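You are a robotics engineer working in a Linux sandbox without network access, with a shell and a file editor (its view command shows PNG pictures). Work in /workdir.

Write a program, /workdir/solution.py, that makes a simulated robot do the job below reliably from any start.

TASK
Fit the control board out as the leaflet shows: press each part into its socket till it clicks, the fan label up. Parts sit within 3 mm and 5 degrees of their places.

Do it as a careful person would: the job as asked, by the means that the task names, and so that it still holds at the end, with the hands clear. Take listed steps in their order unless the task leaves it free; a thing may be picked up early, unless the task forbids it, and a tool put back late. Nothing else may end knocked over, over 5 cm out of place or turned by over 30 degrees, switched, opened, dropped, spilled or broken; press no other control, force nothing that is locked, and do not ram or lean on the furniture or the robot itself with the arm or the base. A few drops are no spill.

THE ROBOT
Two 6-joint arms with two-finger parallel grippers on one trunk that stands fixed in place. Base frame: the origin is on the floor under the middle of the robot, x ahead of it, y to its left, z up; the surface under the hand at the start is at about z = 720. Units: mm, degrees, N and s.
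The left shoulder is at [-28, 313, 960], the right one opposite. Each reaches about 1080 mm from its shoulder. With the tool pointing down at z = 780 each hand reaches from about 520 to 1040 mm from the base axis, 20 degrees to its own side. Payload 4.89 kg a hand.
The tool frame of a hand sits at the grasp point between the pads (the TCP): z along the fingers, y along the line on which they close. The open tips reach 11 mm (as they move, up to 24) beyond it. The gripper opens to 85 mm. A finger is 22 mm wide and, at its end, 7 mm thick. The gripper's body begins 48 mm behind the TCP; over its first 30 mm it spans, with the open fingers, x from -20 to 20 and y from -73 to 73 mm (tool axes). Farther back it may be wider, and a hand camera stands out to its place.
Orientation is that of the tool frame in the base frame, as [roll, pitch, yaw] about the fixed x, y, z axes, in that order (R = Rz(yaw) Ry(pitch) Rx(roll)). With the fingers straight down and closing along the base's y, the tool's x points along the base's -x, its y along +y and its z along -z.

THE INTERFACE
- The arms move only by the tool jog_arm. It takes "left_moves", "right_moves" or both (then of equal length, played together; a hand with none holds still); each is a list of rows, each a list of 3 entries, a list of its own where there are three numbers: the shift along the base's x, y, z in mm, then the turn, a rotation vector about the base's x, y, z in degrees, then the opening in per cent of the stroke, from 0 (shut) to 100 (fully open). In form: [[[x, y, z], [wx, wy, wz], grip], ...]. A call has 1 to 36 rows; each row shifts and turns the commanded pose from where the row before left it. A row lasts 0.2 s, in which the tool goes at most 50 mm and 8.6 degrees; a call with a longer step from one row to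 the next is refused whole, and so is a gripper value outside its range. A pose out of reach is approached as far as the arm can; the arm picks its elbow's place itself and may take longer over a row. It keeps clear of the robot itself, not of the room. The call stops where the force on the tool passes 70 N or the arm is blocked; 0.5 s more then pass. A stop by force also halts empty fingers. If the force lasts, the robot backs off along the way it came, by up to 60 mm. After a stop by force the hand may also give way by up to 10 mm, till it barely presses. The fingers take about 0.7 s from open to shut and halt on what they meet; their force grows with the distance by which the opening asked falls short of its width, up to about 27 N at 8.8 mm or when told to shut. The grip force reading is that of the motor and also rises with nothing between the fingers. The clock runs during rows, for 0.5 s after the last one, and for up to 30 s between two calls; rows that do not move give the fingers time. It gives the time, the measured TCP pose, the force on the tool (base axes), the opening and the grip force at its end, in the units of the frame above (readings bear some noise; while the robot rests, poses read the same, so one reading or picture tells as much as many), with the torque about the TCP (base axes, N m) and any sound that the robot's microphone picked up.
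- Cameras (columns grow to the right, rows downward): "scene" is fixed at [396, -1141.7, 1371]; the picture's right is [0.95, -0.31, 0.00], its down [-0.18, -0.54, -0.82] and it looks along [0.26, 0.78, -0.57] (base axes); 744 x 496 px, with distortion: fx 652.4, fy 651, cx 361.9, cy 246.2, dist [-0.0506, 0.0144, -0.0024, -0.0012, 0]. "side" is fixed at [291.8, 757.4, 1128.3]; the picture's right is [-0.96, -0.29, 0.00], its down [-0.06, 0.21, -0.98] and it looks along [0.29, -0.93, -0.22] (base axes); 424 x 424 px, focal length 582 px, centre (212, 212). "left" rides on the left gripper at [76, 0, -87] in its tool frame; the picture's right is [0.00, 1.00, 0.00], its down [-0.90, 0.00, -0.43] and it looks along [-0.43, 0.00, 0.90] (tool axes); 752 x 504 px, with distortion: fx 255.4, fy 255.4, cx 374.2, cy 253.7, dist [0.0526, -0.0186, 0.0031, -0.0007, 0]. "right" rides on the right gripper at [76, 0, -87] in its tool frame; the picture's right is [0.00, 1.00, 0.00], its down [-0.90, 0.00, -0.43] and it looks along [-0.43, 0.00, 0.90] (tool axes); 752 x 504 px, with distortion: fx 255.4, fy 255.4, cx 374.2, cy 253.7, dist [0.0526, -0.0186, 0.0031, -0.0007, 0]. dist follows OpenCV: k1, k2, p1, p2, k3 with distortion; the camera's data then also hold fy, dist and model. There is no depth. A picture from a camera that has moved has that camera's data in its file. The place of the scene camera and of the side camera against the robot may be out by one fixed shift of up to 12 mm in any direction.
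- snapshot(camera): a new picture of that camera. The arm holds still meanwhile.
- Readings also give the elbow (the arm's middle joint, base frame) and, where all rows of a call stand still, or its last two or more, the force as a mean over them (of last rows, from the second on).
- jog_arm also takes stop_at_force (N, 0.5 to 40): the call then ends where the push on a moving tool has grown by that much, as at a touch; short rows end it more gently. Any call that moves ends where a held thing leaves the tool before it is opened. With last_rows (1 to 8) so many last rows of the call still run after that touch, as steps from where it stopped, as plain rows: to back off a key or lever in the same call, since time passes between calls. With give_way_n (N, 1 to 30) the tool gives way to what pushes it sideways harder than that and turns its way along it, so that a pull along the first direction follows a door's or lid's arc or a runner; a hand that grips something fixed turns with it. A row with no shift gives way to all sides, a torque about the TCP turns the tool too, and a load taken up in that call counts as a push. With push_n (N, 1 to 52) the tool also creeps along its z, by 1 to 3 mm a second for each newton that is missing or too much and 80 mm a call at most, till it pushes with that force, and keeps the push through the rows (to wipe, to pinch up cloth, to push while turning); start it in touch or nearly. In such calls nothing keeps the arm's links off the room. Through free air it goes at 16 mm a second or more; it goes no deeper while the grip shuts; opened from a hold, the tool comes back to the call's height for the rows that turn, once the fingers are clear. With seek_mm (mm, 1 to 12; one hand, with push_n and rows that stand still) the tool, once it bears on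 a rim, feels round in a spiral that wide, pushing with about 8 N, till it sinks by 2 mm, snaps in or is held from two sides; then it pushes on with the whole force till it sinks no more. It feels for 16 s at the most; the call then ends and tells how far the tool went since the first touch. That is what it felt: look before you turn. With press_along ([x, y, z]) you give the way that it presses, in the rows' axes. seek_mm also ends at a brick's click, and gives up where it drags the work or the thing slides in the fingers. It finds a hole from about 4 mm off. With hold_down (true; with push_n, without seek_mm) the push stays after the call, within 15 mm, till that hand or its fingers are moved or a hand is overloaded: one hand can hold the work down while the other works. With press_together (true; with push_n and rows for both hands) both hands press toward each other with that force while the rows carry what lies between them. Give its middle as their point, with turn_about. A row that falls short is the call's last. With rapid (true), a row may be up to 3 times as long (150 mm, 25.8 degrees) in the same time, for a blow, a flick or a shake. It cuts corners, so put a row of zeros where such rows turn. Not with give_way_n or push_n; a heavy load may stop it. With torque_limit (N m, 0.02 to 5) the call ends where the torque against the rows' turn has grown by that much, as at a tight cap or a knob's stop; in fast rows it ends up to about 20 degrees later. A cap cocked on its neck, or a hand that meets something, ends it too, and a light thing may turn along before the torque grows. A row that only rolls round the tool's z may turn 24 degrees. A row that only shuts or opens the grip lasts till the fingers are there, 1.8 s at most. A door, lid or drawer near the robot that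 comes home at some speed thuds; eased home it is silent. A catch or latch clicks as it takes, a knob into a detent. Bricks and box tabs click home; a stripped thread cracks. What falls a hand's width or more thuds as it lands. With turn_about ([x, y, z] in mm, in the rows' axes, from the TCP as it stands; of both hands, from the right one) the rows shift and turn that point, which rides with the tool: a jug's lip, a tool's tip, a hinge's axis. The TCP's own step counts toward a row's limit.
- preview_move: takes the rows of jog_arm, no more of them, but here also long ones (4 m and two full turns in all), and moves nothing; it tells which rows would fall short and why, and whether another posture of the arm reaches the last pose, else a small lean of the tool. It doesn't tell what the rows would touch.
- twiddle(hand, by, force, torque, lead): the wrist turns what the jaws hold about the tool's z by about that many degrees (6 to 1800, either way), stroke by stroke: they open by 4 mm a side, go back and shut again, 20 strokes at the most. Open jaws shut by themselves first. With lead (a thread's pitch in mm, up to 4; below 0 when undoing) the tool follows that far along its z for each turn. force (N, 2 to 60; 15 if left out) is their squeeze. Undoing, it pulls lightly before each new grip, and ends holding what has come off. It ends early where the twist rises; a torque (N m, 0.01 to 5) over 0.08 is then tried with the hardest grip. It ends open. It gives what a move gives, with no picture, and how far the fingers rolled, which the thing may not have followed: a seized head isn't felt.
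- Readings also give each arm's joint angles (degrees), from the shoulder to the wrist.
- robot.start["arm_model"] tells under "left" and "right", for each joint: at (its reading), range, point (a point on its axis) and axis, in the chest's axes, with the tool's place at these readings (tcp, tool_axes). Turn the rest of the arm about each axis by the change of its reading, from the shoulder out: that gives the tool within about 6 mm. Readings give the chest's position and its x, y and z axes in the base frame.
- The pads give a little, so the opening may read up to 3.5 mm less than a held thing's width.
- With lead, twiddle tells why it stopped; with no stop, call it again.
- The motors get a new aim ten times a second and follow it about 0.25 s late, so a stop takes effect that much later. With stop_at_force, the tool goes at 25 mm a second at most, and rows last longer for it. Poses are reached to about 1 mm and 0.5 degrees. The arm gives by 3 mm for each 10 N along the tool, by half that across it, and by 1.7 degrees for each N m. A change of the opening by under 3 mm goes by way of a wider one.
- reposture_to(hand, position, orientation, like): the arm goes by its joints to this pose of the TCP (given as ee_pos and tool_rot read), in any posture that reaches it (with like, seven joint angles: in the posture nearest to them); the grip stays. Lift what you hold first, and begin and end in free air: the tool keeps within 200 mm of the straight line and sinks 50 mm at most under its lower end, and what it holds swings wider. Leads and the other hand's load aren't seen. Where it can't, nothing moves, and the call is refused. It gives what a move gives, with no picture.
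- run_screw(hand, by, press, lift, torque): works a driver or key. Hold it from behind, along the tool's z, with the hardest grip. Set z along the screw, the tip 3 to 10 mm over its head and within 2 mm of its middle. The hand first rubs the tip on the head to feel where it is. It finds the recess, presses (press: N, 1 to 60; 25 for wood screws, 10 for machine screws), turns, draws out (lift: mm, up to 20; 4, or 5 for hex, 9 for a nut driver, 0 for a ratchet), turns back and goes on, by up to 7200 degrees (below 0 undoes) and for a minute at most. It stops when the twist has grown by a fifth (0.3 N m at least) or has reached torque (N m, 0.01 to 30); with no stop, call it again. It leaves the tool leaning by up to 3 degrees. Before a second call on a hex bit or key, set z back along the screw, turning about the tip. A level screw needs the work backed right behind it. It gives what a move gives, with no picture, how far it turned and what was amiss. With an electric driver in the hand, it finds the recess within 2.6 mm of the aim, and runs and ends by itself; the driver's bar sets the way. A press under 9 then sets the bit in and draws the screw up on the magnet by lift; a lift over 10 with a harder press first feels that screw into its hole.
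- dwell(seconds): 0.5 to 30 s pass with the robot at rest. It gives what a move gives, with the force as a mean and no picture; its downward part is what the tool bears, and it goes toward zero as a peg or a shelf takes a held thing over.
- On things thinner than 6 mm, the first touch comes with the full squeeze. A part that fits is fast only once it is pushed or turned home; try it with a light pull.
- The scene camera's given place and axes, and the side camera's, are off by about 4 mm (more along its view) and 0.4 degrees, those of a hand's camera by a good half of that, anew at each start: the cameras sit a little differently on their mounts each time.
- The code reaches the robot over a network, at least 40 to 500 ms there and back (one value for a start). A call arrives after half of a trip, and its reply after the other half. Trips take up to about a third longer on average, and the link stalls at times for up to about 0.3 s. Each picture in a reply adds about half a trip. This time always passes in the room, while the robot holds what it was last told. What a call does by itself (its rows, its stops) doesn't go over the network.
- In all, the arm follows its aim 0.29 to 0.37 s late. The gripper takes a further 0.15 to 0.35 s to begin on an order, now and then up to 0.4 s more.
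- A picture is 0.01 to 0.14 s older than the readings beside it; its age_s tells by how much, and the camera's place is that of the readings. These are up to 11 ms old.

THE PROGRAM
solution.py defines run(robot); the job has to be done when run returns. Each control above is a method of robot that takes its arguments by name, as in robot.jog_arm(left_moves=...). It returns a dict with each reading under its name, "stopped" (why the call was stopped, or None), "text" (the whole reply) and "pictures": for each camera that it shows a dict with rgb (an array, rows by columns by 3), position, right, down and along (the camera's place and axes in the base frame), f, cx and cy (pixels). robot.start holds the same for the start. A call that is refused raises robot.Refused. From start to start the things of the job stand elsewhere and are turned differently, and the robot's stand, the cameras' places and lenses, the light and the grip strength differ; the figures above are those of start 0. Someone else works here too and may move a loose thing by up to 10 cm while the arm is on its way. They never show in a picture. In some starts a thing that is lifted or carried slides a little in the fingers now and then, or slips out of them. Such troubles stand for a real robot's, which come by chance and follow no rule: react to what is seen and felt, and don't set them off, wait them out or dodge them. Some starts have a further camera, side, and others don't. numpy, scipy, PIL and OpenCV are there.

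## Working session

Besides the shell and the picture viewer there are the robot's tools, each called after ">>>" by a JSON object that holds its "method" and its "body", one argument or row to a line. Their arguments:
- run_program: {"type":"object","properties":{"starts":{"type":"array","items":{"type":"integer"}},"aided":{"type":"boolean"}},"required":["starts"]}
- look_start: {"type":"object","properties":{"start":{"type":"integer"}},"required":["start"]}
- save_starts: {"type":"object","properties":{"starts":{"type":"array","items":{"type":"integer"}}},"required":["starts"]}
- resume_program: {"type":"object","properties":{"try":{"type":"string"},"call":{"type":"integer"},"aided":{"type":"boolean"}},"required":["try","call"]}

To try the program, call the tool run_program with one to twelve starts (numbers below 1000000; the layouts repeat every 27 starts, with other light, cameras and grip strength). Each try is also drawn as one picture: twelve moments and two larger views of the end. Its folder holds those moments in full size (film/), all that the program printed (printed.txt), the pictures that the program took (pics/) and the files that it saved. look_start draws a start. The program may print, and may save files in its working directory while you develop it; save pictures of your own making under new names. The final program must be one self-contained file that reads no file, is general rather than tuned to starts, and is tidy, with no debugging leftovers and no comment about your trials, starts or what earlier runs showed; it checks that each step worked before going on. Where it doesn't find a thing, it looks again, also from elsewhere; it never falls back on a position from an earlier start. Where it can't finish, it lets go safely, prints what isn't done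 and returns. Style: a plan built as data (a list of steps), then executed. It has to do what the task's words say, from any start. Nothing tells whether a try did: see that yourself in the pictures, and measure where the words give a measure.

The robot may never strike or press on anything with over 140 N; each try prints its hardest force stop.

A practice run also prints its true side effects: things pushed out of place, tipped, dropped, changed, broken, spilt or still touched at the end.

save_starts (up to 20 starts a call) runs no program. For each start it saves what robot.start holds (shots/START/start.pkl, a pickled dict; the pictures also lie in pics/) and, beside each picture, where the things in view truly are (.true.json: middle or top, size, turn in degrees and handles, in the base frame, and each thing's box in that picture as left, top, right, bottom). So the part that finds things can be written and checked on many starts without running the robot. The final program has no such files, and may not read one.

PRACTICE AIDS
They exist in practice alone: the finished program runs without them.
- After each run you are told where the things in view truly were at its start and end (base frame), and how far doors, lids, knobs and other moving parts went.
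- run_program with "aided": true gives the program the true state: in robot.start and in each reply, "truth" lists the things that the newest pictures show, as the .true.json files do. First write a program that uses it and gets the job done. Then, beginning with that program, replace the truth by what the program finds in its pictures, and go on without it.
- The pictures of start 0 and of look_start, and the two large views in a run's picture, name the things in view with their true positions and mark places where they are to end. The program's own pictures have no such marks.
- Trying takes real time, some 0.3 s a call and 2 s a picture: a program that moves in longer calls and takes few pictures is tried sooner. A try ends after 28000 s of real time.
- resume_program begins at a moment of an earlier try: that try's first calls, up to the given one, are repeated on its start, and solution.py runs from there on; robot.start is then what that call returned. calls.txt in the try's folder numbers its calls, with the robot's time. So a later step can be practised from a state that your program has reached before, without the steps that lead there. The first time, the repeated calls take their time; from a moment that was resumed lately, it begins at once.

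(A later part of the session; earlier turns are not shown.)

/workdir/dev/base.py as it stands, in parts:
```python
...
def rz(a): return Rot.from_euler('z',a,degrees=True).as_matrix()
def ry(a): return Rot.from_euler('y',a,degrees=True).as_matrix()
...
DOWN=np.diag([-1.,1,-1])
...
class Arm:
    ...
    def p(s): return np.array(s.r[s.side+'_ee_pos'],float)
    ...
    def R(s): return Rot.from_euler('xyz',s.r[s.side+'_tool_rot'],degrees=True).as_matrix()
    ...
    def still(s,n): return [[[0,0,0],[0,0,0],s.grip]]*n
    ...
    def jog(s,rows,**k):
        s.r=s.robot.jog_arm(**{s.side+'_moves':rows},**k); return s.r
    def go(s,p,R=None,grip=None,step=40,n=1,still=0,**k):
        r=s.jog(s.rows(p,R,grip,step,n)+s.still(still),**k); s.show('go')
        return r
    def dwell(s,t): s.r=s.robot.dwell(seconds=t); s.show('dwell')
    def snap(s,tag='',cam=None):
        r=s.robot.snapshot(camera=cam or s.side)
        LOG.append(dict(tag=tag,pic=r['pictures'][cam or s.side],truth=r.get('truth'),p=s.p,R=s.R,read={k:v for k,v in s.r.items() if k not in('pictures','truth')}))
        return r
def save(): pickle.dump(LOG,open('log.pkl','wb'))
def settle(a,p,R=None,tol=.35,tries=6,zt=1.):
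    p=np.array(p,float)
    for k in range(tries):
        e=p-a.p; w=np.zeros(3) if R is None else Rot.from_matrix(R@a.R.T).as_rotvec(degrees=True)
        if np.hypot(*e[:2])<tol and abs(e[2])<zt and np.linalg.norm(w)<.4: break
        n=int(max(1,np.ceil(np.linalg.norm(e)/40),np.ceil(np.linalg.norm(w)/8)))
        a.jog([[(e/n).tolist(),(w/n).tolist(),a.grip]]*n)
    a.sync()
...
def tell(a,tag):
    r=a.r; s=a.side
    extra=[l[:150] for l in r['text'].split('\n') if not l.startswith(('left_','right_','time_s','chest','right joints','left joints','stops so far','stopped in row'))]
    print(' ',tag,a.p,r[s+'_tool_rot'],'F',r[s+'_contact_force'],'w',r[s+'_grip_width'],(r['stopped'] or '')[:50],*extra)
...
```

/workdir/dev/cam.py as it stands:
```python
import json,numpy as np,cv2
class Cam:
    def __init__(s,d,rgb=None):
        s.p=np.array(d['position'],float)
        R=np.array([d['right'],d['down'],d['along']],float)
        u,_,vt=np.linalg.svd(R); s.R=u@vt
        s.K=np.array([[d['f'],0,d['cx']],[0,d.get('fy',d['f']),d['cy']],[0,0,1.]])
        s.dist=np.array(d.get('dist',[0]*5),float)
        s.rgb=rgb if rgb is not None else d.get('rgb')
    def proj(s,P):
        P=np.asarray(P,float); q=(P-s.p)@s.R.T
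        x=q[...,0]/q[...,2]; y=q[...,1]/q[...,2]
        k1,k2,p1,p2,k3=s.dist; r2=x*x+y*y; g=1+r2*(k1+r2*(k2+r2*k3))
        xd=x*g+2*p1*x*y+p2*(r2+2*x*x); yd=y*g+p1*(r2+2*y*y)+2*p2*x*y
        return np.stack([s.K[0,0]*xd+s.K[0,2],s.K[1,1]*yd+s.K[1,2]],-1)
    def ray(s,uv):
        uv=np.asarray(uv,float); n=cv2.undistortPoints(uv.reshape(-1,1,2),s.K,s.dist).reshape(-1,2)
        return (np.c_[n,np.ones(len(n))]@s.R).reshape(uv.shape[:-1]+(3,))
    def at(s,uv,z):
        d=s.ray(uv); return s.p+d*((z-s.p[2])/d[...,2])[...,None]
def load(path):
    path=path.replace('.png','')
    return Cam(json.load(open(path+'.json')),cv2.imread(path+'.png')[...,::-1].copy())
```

View /workdir/pics/t.png

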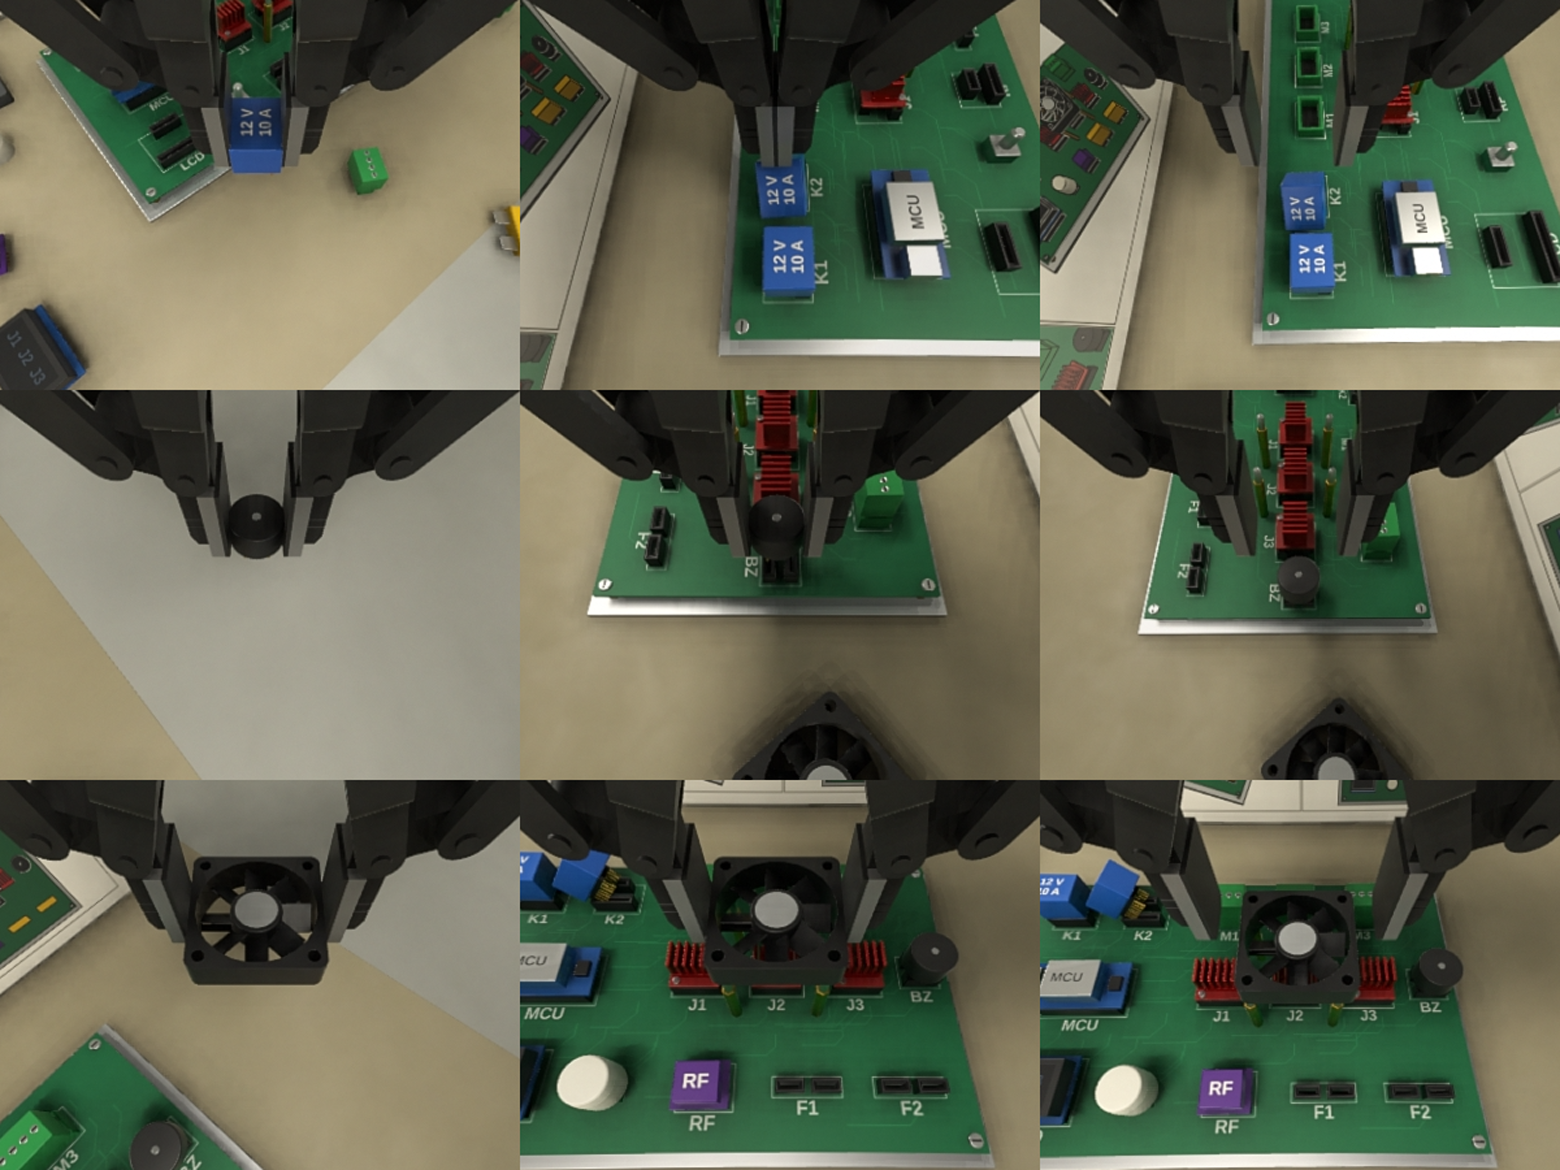

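```bash
cd /workdir; cat dev/base.py > solution.py; cat >> solution.py <<'E'
B=np.array([782.6,-396.15]); BY=-90.
def bw(x,y): return B+(rz(BY)@[x,y,0])[:2]
def ori(yaw,tilt=0): return rz(yaw)@ry(-tilt)@DOWN
def run(robot):
    T=robot.start.get('truth')
    a=Arm(robot,'right'); l=Arm(robot,'left')
    l.go([450,250,1050])
    for rows in ([[[100,0,0],[0,0,0],100]],[[[100,0,0],[0,0,0],100],[[600,0,0],[0,0,0],100]],[[[0,0,0],[0,0,170],100],[[0,0,0],[0,0,100],100]]):
        r=robot.preview_move(right_moves=rows); print({k:v for k,v in r.items() if k not in('truth','pictures')})
    for yaw,g in ((-18,100),(72,100),(72,25),(-18,25)):
        a.grip=g; settle(a,[500,-800,1050],ori(yaw),tol=2); a.dwell(1); a.snap('gripper','scene')
    a.grip=100
    settle(a,[600,-600,900],DOWN,tol=5,zt=5)
    for i,yaws in [(13,(-60,-43,-20,0,20,47)),(15,(-30,10)),(8,(-33,57)),(0,(-35,55)),(9,(-42,48)),(5,(-38,52)),(11,(6,80)),(12,(-16,74)),(1,(-12,60)),(14,(30,))]:
        c=T[i]['centre']
        for yaw in yaws:
            settle(a,[a.p[0],a.p[1],830],tol=9,zt=9); settle(a,[c[0],c[1],830],ori(yaw,45),tol=5,zt=9)
            a.jog([[[0,0,(768-a.p[2])/4],[0,0,0],100]]*4+a.still(2),stop_at_force=5)
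            if a.r['stopped']: tell(a,'low')
            a.snap(f"{T[i]['name']}|{i}|{yaw}|low")
    save()
E
```

```text
(no output)
```

>>> {"method": "run_program", "body": {
  "starts": [0],
  "aided": true
}}

```text
start 0: the program ran to its end; ended at 219 s after 124 calls; force stops 0; side effects: none; picture: runs/010_start0/film.png
truly, at the start (base frame, mm): controller module middle [632.0, -455.0, 729.0], turned 55.0 degrees; motor driver middle [636.0, -92.0, 731.0], turned 78.0 degrees; motor driver middle [881.0, -109.0, 731.0], turned 84.0 degrees; motor driver middle [887.0, -367.0, 731.0], turned -78.0 degrees; relay middle [565.0, -273.0, 732.0], turned 118.0 degrees; relay middle [662.0, -313.0, 732.0], turned -38.0 degrees; terminal plug middle [731.0, -618.0, 731.0], turned 147.0 degrees; terminal plug middle [641.0, -381.0, 731.0], turned -29.0 degrees; terminal plug middle [687.0, -575.0, 731.0], turned -123.0 degrees; fuse middle [558.0, -429.0, 724.0], turned -42.0 degrees; fuse middle [546.0, -184.0, 724.0], turned 78.0 degrees; display module middle [669.0, -179.0, 729.0], turned -174.0 degrees; radio module middle [734.0, -178.0, 729.0], turned 164.0 degrees; buzzer middle [844.0, -739.0, 730.0], turned 137.0 degrees; push-on knob middle [807.0, -206.0, 728.0], turned 45.0 degrees; cooling fan middle [808.0, -590.0, 727.0], turned -141.0 degrees
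truly, at the end (base frame, mm): controller module middle [632.0, -455.0, 729.0], turned 55.0 degrees; motor driver middle [636.0, -92.0, 731.0], turned 78.0 degrees; motor driver middle [881.0, -109.0, 731.0], turned 84.0 degrees; motor driver middle [887.0, -367.0, 731.0], turned -78.0 degrees; relay middle [565.0, -273.0, 732.0], turned 118.0 degrees; relay middle [662.0, -313.0, 732.0], turned -38.0 degrees; terminal plug middle [731.0, -618.0, 731.0], turned 147.0 degrees; terminal plug middle [641.0, -381.0, 731.0], turned -29.0 degrees; terminal plug middle [687.0, -575.0, 731.0], turned -123.0 degrees; fuse middle [558.0, -429.0, 724.0], turned -42.0 degrees; fuse middle [546.0, -184.0, 724.0], turned 78.0 degrees; display module middle [669.0, -179.0, 729.0], turned -174.0 degrees; radio module middle [734.0, -178.0, 729.0], turned 164.0 degrees; buzzer middle [844.0, -739.0, 730.0], turned 137.0 degrees; push-on knob middle [807.0, -206.0, 728.0], turned 45.0 degrees; cooling fan middle [808.0, -590.0, 727.0], turned -141.0 degrees
go [ 450.  250. 1050.] err [ 0.8  2.9 -1.7] [-0.2  0.  -0. ] None 2.6 F [0.2, 0.3, 0.5] w 85.3 0.1 []
{'stopped': None, 'text': 'every row is in reach', 'every row is in reach': ''}
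{'stopped': None, 'text': 'right hand would fall short: row 2 (row 2: joint 3 at its end (1 is at the shoulder); short by 226.0 mm and 0.0 degrees; no clear posture reaches the last pose from here)', 'right hand would fall short': 'row 2 (row 2: joint 3 at its end (1 is at the shoulder); short by 226.0 mm and 0.0 degrees; no clear posture reaches the last pose from here)'}
{'stopped': None, 'text': 'right hand would fall short: row 1, 2 (row 1: joint 6 at its end (1 is at the shoulder); short by 2.0 mm and 32.0 degrees; another posture of the arm reaches the last pose)', 'right hand would fall short': 'row 1, 2 (row 1: joint 6 at its end (1 is at the shoulder); short by 2.0 mm and 32.0 degrees; another posture of the arm reaches the last pose)'}
dwell [ 500.7 -800.  1049.6] err [0. 0. 0.] [0. 0. 0.] None 10.1 F [-0.3, 0.2, 0.3] w 85.2 0.1 []
dwell [ 500.7 -799.6 1049.6] err [ 0.  -0.1  0. ] [ 0.03  0.1  -0.1 ] None 16.3 F [0.2, -0.2, 0.2] w 85.2 0.1 []
dwell [ 500.7 -799.7 1049.6] err [0. 0. 0.] [0. 0. 0.] None 18.3 F [0.0, 1.0, 0.6] w 85.2 0.1 []
dwell [ 498.8 -799.6 1049.9] err [-0.1 -0.2  0.1] [ 0.1  -0.03  0.1 ] None 23.6 F [-0.2, -0.5, -0.1] w 21.5 0.1 []
```

```bash
cd /workdir/dev; cut -c1-900 ../runs/010_start0/printed.txt | grep -v dwell; cat > crops.py <<'E'
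import pickle,sys,numpy as np,cv2
from cam import *
L=pickle.load(open(sys.argv[1],'rb'))
ims=[]
for e in L:
    if '|' not in e['tag']: continue
    name,i,yaw,back=e['tag'].split('|')
    c=Cam(e['pic'])
    ts=[t for t in e['truth'] if t['name']==name]
    t=min(ts,key=lambda t:np.linalg.norm(np.array(t['centre'][:2])-e['p'][:2]))
    uv=c.proj(t['centre']); h=64 if name in('cooling fan','controller module','display module') else 40
    im=cv2.warpAffine(c.rgb,np.array([[160/h,0,160-uv[0]*160/h],[0,160/h,160-uv[1]*160/h]]),(320,320),flags=cv2.INTER_CUBIC)[::-1,::-1,::-1].copy()
    im=(255*(im/255.)**.7).astype(np.uint8)
    cv2.putText(im,f"{t['yaw']} {yaw} {back}",(3,15),0,0.5,(255,255,255),1)
    ims.append(im)
ims+=[ims[0]*0]*(-len(ims)%6)
cv2.imwrite('../pics/c0.png',np.vstack([np.hstack(ims[i:i+6]) for i in range(0,len(ims),6)]))
g=[]
for e in L:
    if e['tag']=='gripper':
        c=Cam(e['pic']); R=e['R']; ax=0 if abs(R[:,0]@c.R[0])>.7 else 1
        u,v=np.meshgrid(np.arange(-130,130,.6),np.arange(-260,40,.6))
        uv=c.proj(e['p']+u[...,None]*R[:,ax]+v[...,None]*R[:,2]).astype(np.float32)
        im=cv2.remap(c.rgb,uv[...,0],uv[...,1],cv2.INTER_CUBIC)[...,::-1]; im=(255*(im/255.)**.6).astype(np.uint8)
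        for k in range(-120,121,40): cv2.line(im,(int((k+130)/.6),0),(int((k+130)/.6),500),(0,255,255),1); cv2.putText(im,str(k),(int((k+130)/.6),12),0,.4,(0,0,255),1)
        for k in range(-240,41,40): cv2.line(im,(0,int((k+260)/.6)),(500,int((k+260)/.6)),(0,255,255),1); cv2.putText(im,str(k),(0,int((k+260)/.6)),0,.4,(0,0,255),1)
        g.append(im)
if g: cv2.imwrite('../pics/c1.png',np.hstack(g))
E
python3 crops.py ../runs/010_start0/log.pkl
```

```text
go [ 450.  250. 1050.] err [ 0.8  2.9 -1.7] [-0.2  0.  -0. ] None 2.6 F [0.2, 0.3, 0.5] w 85.3 0.1 []
{'stopped': None, 'text': 'every row is in reach', 'every row is in reach': ''}
{'stopped': None, 'text': 'right hand would fall short: row 2 (row 2: joint 3 at its end (1 is at the shoulder); short by 226.0 mm and 0.0 degrees; no clear posture reaches the last pose from here)', 'right hand would fall short': 'row 2 (row 2: joint 3 at its end (1 is at the shoulder); short by 226.0 mm and 0.0 degrees; no clear posture reaches the last pose from here)'}
{'stopped': None, 'text': 'right hand would fall short: row 1, 2 (row 1: joint 6 at its end (1 is at the shoulder); short by 2.0 mm and 32.0 degrees; another posture of the arm reaches the last pose)', 'right hand would fall short': 'row 1, 2 (row 1: joint 6 at its end (1 is at the shoulder); short by 2.0 mm and 32.0 degrees; another posture of the arm reaches the last pose)'}
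```

View /workdir/pics/c0.png

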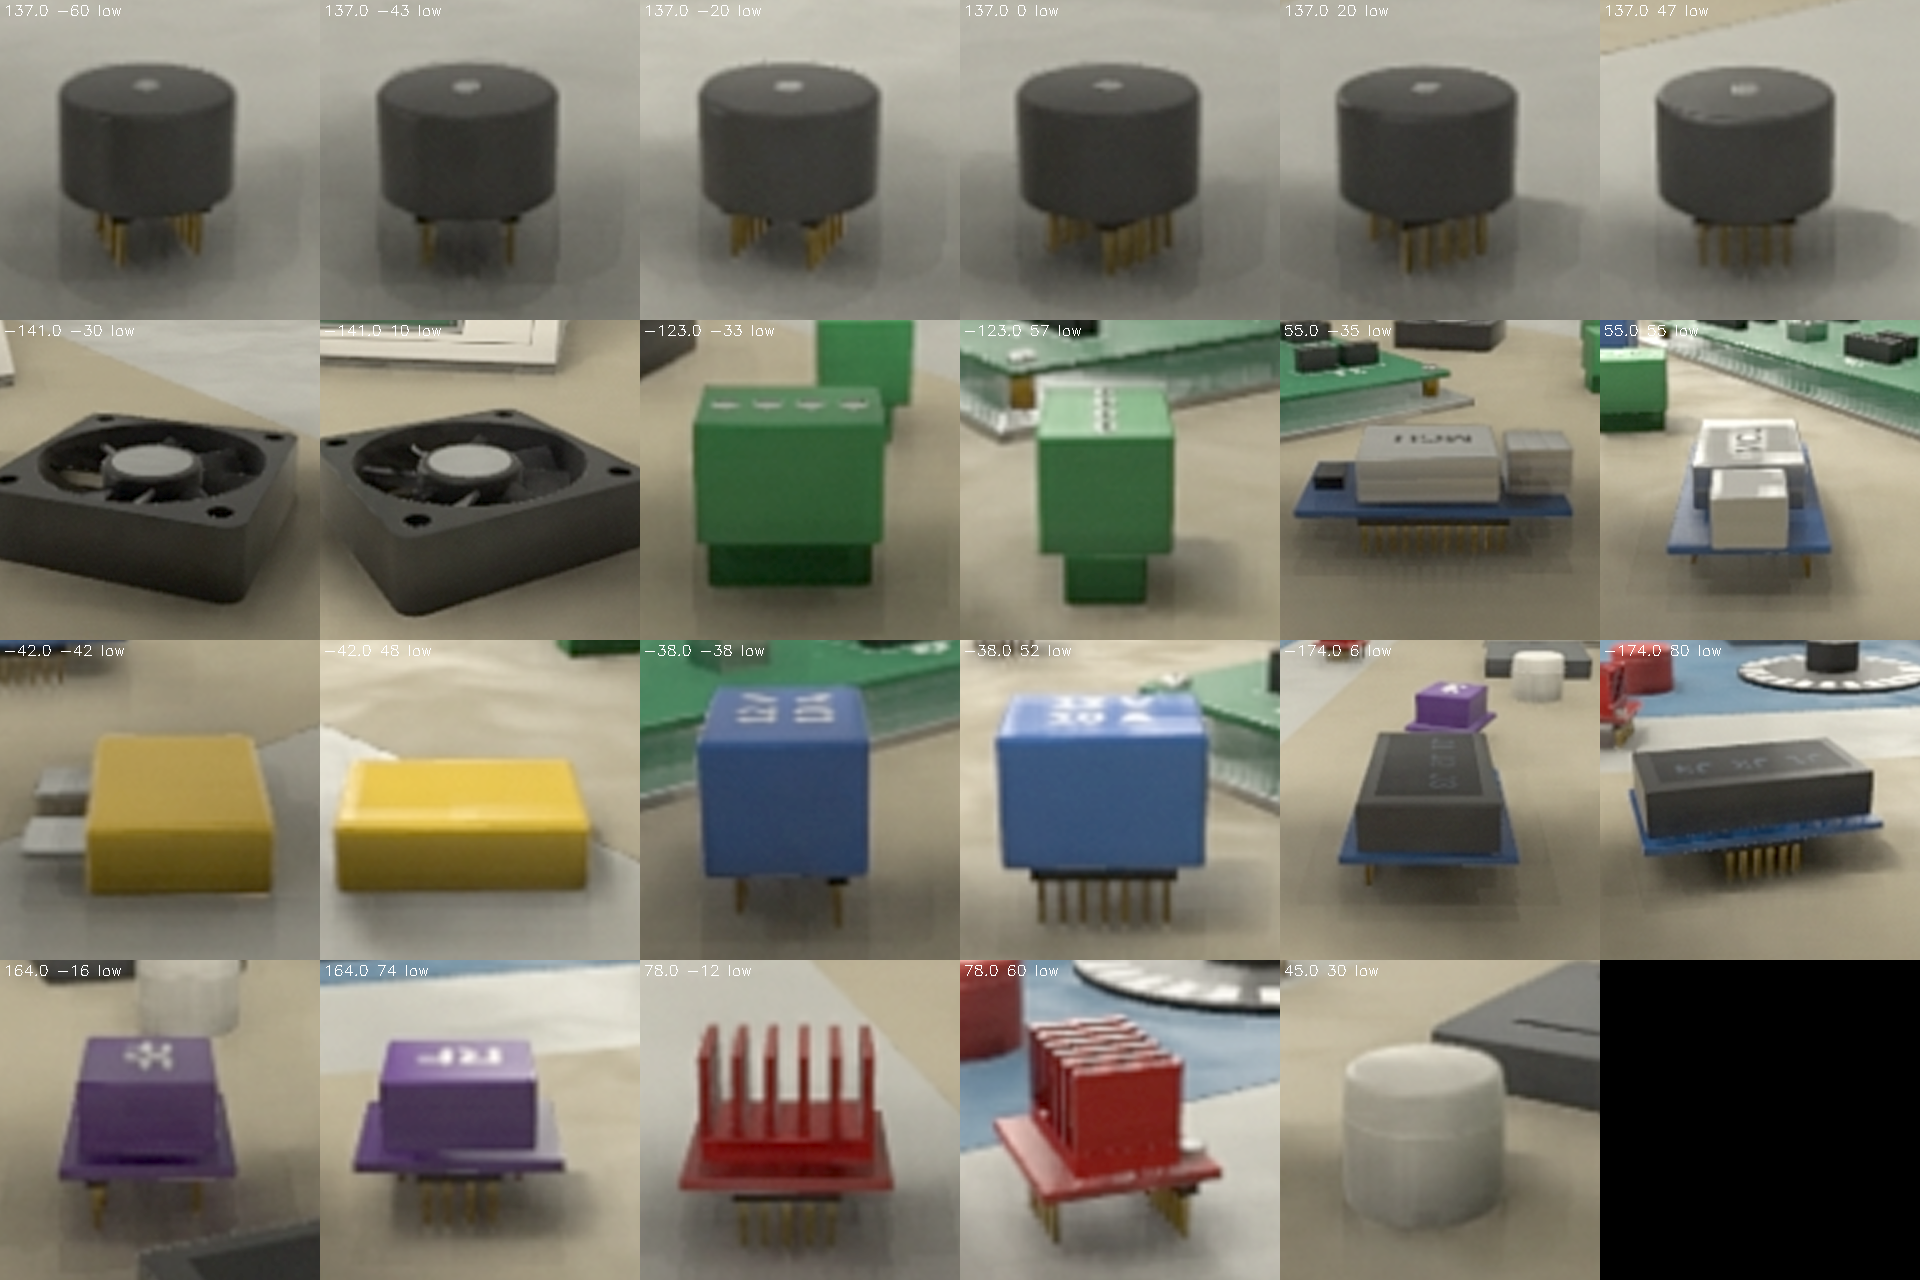

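View /workdir/pics/c1.png

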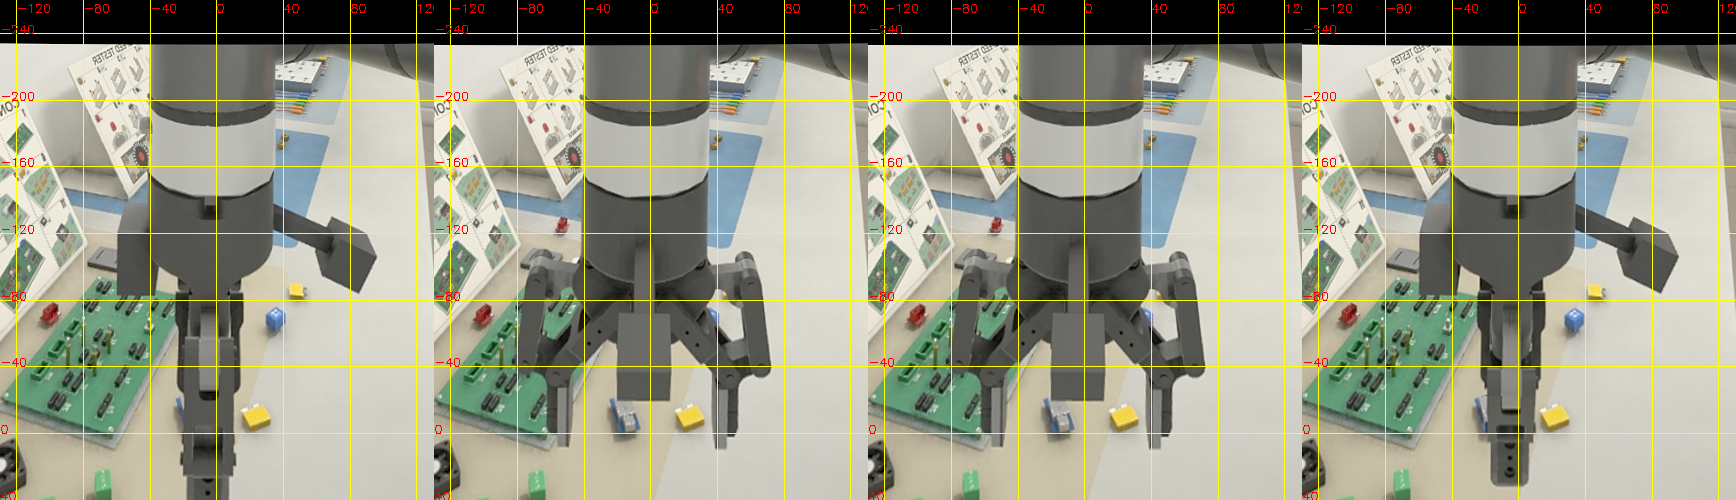

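```bash
cd /workdir; ls; ls dev runs; cat dev/base.py; cat dev/cam.py
```

```text
dev
mont.py
pics
runs
shots
solution.py
start0
survey.py
dev:
ba.py
ba0.pkl
ba1.pkl
ba2.py
base.py
cam.py
crops.py
rect.py
show.py
truth.py

runs:
002_start1
004_start0
005_start0
006_start0
007_start0
008_start0
009_start0
010_start0
import numpy as np, cv2, json, time, pickle
from scipy.spatial.transform import Rotation as Rot
def rz(a): return Rot.from_euler('z',a,degrees=True).as_matrix()
def ry(a): return Rot.from_euler('y',a,degrees=True).as_matrix()
def rx(a): return Rot.from_euler('x',a,degrees=True).as_matrix()
DOWN=np.diag([-1.,1,-1])
CAM=np.array([76.,0,-87])
LOG=[]
class Arm:
    def __init__(s,robot,side):
        s.robot=robot; s.side=side; s.r=robot.start; s.grip=100; s.cp=s.p; s.cR=s.R
    @property
    def p(s): return np.array(s.r[s.side+'_ee_pos'],float)
    @property
    def R(s): return Rot.from_euler('xyz',s.r[s.side+'_tool_rot'],degrees=True).as_matrix()
    def sync(s): s.cp=s.p; s.cR=s.R
    def rows(s,p,R=None,grip=None,step=40,n=1):
        d=np.array(p,float)-s.cp
        w=np.zeros(3) if R is None else Rot.from_matrix(R@s.cR.T).as_rotvec(degrees=True)
        n=int(max(n,np.ceil(np.linalg.norm(d)/step),np.ceil(np.linalg.norm(w)/8)))
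        if grip is not None: s.grip=grip
        s.cp=np.array(p,float)
        if R is not None: s.cR=R
        return [[(d/n).tolist(),(w/n).tolist(),s.grip]]*n
    def still(s,n): return [[[0,0,0],[0,0,0],s.grip]]*n
    def show(s,tag=''):
        r=s.r
        print(tag,np.round(s.cp,1),'err',np.round(s.p-s.cp,1),np.round(Rot.from_matrix(s.R@s.cR.T).as_rotvec(degrees=True),2),r['stopped'],r['time_s'],'F',r[s.side+'_contact_force'],'w',r[s.side+'_grip_width'],r[s.side+'_grip_force'],
              [l for l in r['text'].split('\n') if not l.startswith(('left_','right_','time_s','chest','right joints','left joints'))])
    def jog(s,rows,**k):
        s.r=s.robot.jog_arm(**{s.side+'_moves':rows},**k); return s.r
    def go(s,p,R=None,grip=None,step=40,n=1,still=0,**k):
        r=s.jog(s.rows(p,R,grip,step,n)+s.still(still),**k); s.show('go')
        return r
    def dwell(s,t): s.r=s.robot.dwell(seconds=t); s.show('dwell')
    def snap(s,tag='',cam=None):
        r=s.robot.snapshot(camera=cam or s.side)
        LOG.append(dict(tag=tag,pic=r['pictures'][cam or s.side],truth=r.get('truth'),p=s.p,R=s.R,read={k:v for k,v in s.r.items() if k not in('pictures','truth')}))
        return r
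def save(): pickle.dump(LOG,open('log.pkl','wb'))
def settle(a,p,R=None,tol=.35,tries=6,zt=1.):
    p=np.array(p,float)
    for k in range(tries):
        e=p-a.p; w=np.zeros(3) if R is None else Rot.from_matrix(R@a.R.T).as_rotvec(degrees=True)
        if np.hypot(*e[:2])<tol and abs(e[2])<zt and np.linalg.norm(w)<.4: break
        n=int(max(1,np.ceil(np.linalg.norm(e)/40),np.ceil(np.linalg.norm(w)/8)))
        a.jog([[(e/n).tolist(),(w/n).tolist(),a.grip]]*n)
    a.sync()
def tip(w): return min(24,11+np.sqrt(57.15**2-(w/2-4.9)**2)-43.04)
def wrap(a): return (a+180)%360-180
def tell(a,tag):
    r=a.r; s=a.side
    extra=[l[:150] for l in r['text'].split('\n') if not l.startswith(('left_','right_','time_s','chest','right joints','left joints','stops so far','stopped in row'))]
    print(' ',tag,a.p,r[s+'_tool_rot'],'F',r[s+'_contact_force'],'w',r[s+'_grip_width'],(r['stopped'] or '')[:50],*extra)
def brief(t): return t and (t['centre'],t['yaw'],t['tilt'],t['foot_top_z'])
def near(r,name,p):
    ts=[t for t in r['truth'] if t['name']==name]
    return min(ts,key=lambda t:np.linalg.norm(np.array(t['centre'][:2])-np.array(p[:2]))) if ts else None
import json,numpy as np,cv2
class Cam:
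    def __init__(s,d,rgb=None):
        s.p=np.array(d['position'],float)
        R=np.array([d['right'],d['down'],d['along']],float)
        u,_,vt=np.linalg.svd(R); s.R=u@vt
        s.K=np.array([[d['f'],0,d['cx']],[0,d.get('fy',d['f']),d['cy']],[0,0,1.]])
        s.dist=np.array(d.get('dist',[0]*5),float)
        s.rgb=rgb if rgb is not None else d.get('rgb')
    def proj(s,P):
        P=np.asarray(P,float); q=(P-s.p)@s.R.T
        x=q[...,0]/q[...,2]; y=q[...,1]/q[...,2]
        k1,k2,p1,p2,k3=s.dist; r2=x*x+y*y; g=1+r2*(k1+r2*(k2+r2*k3))
        xd=x*g+2*p1*x*y+p2*(r2+2*x*x); yd=y*g+p1*(r2+2*y*y)+2*p2*x*y
        return np.stack([s.K[0,0]*xd+s.K[0,2],s.K[1,1]*yd+s.K[1,2]],-1)
    def ray(s,uv):
        uv=np.asarray(uv,float); n=cv2.undistortPoints(uv.reshape(-1,1,2),s.K,s.dist).reshape(-1,2)
        return (np.c_[n,np.ones(len(n))]@s.R).reshape(uv.shape[:-1]+(3,))
    def at(s,uv,z):
        d=s.ray(uv); return s.p+d*((z-s.p[2])/d[...,2])[...,None]
def load(path):
    path=path.replace('.png','')
    return Cam(json.load(open(path+'.json')),cv2.imread(path+'.png')[...,::-1].copy())
```

```bash
cd /workdir; cat dev/ba2.py; cat dev/rect.py; cat dev/truth.py; ls shots/0 shots/0/pics; python3 -c "
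import json;d=json.load(open('shots/0/pics/000_scene.true.json'));print(json.dumps(d)[:3000])"
```

```text
exec(open('ba.py').read().split("b=np.array([802")[0])
RR=dict(K1=(-104,56,25.6,20.9),K2=(-62,56,25.6,20.9),M1=(-10,54,27.8,17.8),M2=(30,54,27.8,17.8),M3=(70,54,27.8,17.8),MCU=(-84,4,45.8,28.9),J1=(-10,6,28.1,24.3),J2=(30,6,28.1,24.3),J3=(70,6,28.1,24.3),BZ=(104,8,20.3,19),LCD=(-94,-48,38.2,30.9),RF=(-2,-50,25.6,20.8),F1=(44,-50,31.8,8.9),F2=(90,-50,31.8,8.9))
R=np.array([[x-w/2,x+w/2,y-h/2,y+h/2] for x,y,w,h in RR.values()])
b=np.array([782.6,-396.15,729.25,-90.1]); m=np.array([-1.78,0.1,0.77,0.04,0.08,-0.2])
for it in range(2):
    M={i:measure(fix(C0[i],m),b,R,2) for i in range(len(C0))}
    def res(x):
        W=world(x[6:10],pts(R))
        return np.concatenate([((fix(C0[i],x[:6]).proj(W[ok])-uv[ok])*n[ok]).sum(1) for i,(ok,uv,n) in M.items()]+[[(x[8]-729.25)*100]])
    x=least_squares(res,np.r_[m,b],loss='soft_l1',f_scale=0.3).x; m=x[:6]; b=x[6:]
    print(m,b,np.median(abs(res(x))))
pickle.dump((m,b),open('ba1.pkl','wb'))
C=[fix(c,m) for c in C0]
def prof(z,x0,y0,w,h,s=10,use=None):
    p=world(b,np.array([x0,y0,0.])); return [rect(C[i],p[0],p[1],b[2]+z,w,h,s,b[3]) for i in use]
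for nm,(x0,y0,w,h),zs in [('J1',(-10,6,30,26),np.arange(4,11,.5)),('M1',(-10,54,30,20),np.arange(4,13,.5)),('F1',(44,-50,34,10),np.arange(4,11,.5)),('pot',(-44,-50,14,14),np.arange(3,20,1)),('post',(10,-14,7,7),np.arange(22,44,1))]:
    out=[]
    for z in zs:
        ims=np.array(prof(z,x0,y0,w,h,5,[1,5,6,8,9,12,13,17,18])).astype(np.float32).mean(-1)
        ims=np.array([cv2.GaussianBlur(i,(0,0),1)-cv2.GaussianBlur(i,(0,0),4) for i in ims]); ims=np.clip(ims,-8,8)
        out.append(f"{z}:{ims.mean(0).std()/ims.std():.2f}")
    print(nm,*out)
import pickle,sys,numpy as np,cv2
from cam import *
def rect(c,cx,cy,z,w,h,s,yaw=-90):
    u,v=np.meshgrid((np.arange(int(w*s))+.5)/s-w/2,h/2-(np.arange(int(h*s))+.5)/s)
    a=np.radians(yaw)
    P=np.stack([cx+u*np.cos(a)-v*np.sin(a),cy+u*np.sin(a)+v*np.cos(a),np.full_like(u,z)],-1)
    uv=c.proj(P).astype(np.float32)
    return cv2.remap(c.rgb,uv[...,0],uv[...,1],cv2.INTER_CUBIC)
if __name__=='__main__':
    L=pickle.load(open('../runs/006_start0/log.pkl','rb'))
    C=[Cam(e['pic']) for e in L]
    # height by consistency
    for z in np.arange(724,736,1.):
        ims=[rect(C[i],802,-370,z,220,130,2).astype(float)[...,0] for i in (0,1,6,14)]
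        ims=[cv2.GaussianBlur(i,(0,0),2)-cv2.GaussianBlur(i,(0,0),8) for i in ims]
        print(z,[round(np.corrcoef(ims[0].ravel(),i.ravel())[0,1],2) for i in ims[1:]])
    cv2.imwrite('../pics/r0.png',rect(C[1],802,-370,730,280,190,5.5)[...,::-1])
    cv2.imwrite('../pics/r1.png',cv2.resize(C[4].rgb[::-1,::-1,::-1][150:504,0:752],None,fx=2.2,fy=2.2,interpolation=cv2.INTER_CUBIC))
import json,glob
def truth(s):
    th={}
    for f in sorted(glob.glob(f'/workdir/shots/{s%27}/pics/*.true.json')):
        for t in json.load(open(f))['things']:
            th[(t['name'],tuple(t['centre']))]=t
    return list(th.values())
shots/0:
pics
start.pkl

shots/0/pics:
000_left.json
000_left.png
000_left.true.json
000_right.json
000_right.png
000_right.true.json
000_scene.json
000_scene.png
000_scene.true.json
000_side.json
000_side.png
000_side.true.json
{"time_s": 0.0, "things": [{"name": "controller module", "centre": [632.0, -455.0, 729.0], "size": [51.0, 26.0, 19.0], "yaw": 55.0, "tilt": 0, "foot_top_z": [720.0, 739.0], "box": [360, 304, 386, 331]}, {"name": "motor driver", "centre": [636.0, -92.0, 731.0], "size": [24.0, 22.0, 23.0], "yaw": 78.0, "tilt": 0, "foot_top_z": [720.0, 743.0], "box": [306, 188, 318, 203]}, {"name": "motor driver", "centre": [881.0, -109.0, 731.0], "size": [24.0, 22.0, 23.0], "yaw": 84.0, "tilt": 0, "foot_top_z": [720.0, 743.0], "box": [427, 171, 442, 186]}, {"name": "motor driver", "centre": [887.0, -367.0, 731.0], "size": [24.0, 22.0, 23.0], "yaw": -78.0, "tilt": 0, "foot_top_z": [720.0, 743.0], "box": [489, 240, 509, 259]}, {"name": "relay", "centre": [565.0, -273.0, 732.0], "size": [24.0, 19.0, 25.0], "yaw": 118.0, "tilt": 0, "foot_top_z": [720.0, 745.0], "box": [289, 244, 307, 264]}, {"name": "relay", "centre": [662.0, -313.0, 732.0], "size": [24.0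, 19.0, 25.0], "yaw": -38.0, "tilt": 0, "foot_top_z": [720.0, 745.0], "box": [353, 247, 370, 267]}, {"name": "terminal plug", "centre": [731.0, -618.0, 731.0], "size": [22.0, 16.0, 22.0], "yaw": 147.0, "tilt": 0, "foot_top_z": [720.0, 742.0], "box": [476, 365, 495, 386]}, {"name": "terminal plug", "centre": [641.0, -381.0, 731.0], "size": [22.0, 16.0, 22.0], "yaw": -29.0, "tilt": 0, "foot_top_z": [720.0, 742.0], "box": [355, 276, 371, 293]}, {"name": "terminal plug", "centre": [687.0, -575.0, 731.0], "size": [22.0, 16.0, 22.0], "yaw": -123.0, "tilt": 0, "foot_top_z": [720.0, 742.0], "box": [434, 350, 449, 373]}, {"name": "fuse", "centre": [558.0, -429.0, 724.0], "size": [29.0, 9.0, 28.0], "yaw": -42.0, "tilt": 90, "foot_top_z": [720.0, 729.0], "box": [307, 311, 331, 329]}, {"name": "fuse", "centre": [546.0, -184.0, 724.0], "size": [29.0, 9.0, 28.0], "yaw": 78.0, "tilt": 90, "foot_top_z": [720.0, 729.0], "box": [272, 227, 284, 240]}, {"name": "display module", "centre": [669.0, -179.0, 729.0], "size": [44.0, 30.0, 19.0], "yaw": -174.0, "tilt": 0, "foot_top_z": [720.0, 739.0], "box": [328, 207, 357, 225]}, {"name": "radio module", "centre": [734.0, -178.0, 729.0], "size": [24.0, 20.0, 19.0], "yaw": 164.0, "tilt": 0, "foot_top_z": [720.0, 739.0], "box": [369, 204, 382, 216]}, {"name": "buzzer", "centre": [844.0, -739.0, 730.0], "size": [22.0, 22.0, 21.0], "yaw": 137.0, "tilt": 0, "foot_top_z": [720.0, 741.0], "box": [604, 410, 625, 432]}, {"name": "push-on knob", "centre": [807.0, -206.0, 728.0], "size": [20.0, 20.0, 17.0], "yaw": 45.0, "tilt": 0, "foot_top_z": [720.0, 737.0], "box": [413, 205, 424, 218]}, {"name": "cooling fan", "centre": [808.0, -590.0, 727.0], "size": [50.0, 50.0, 14.0], "yaw": -141.0, "tilt": 0, "foot_top_z": [720.0, 734.0], "box": [502, 331, 549, 372]}]}
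```

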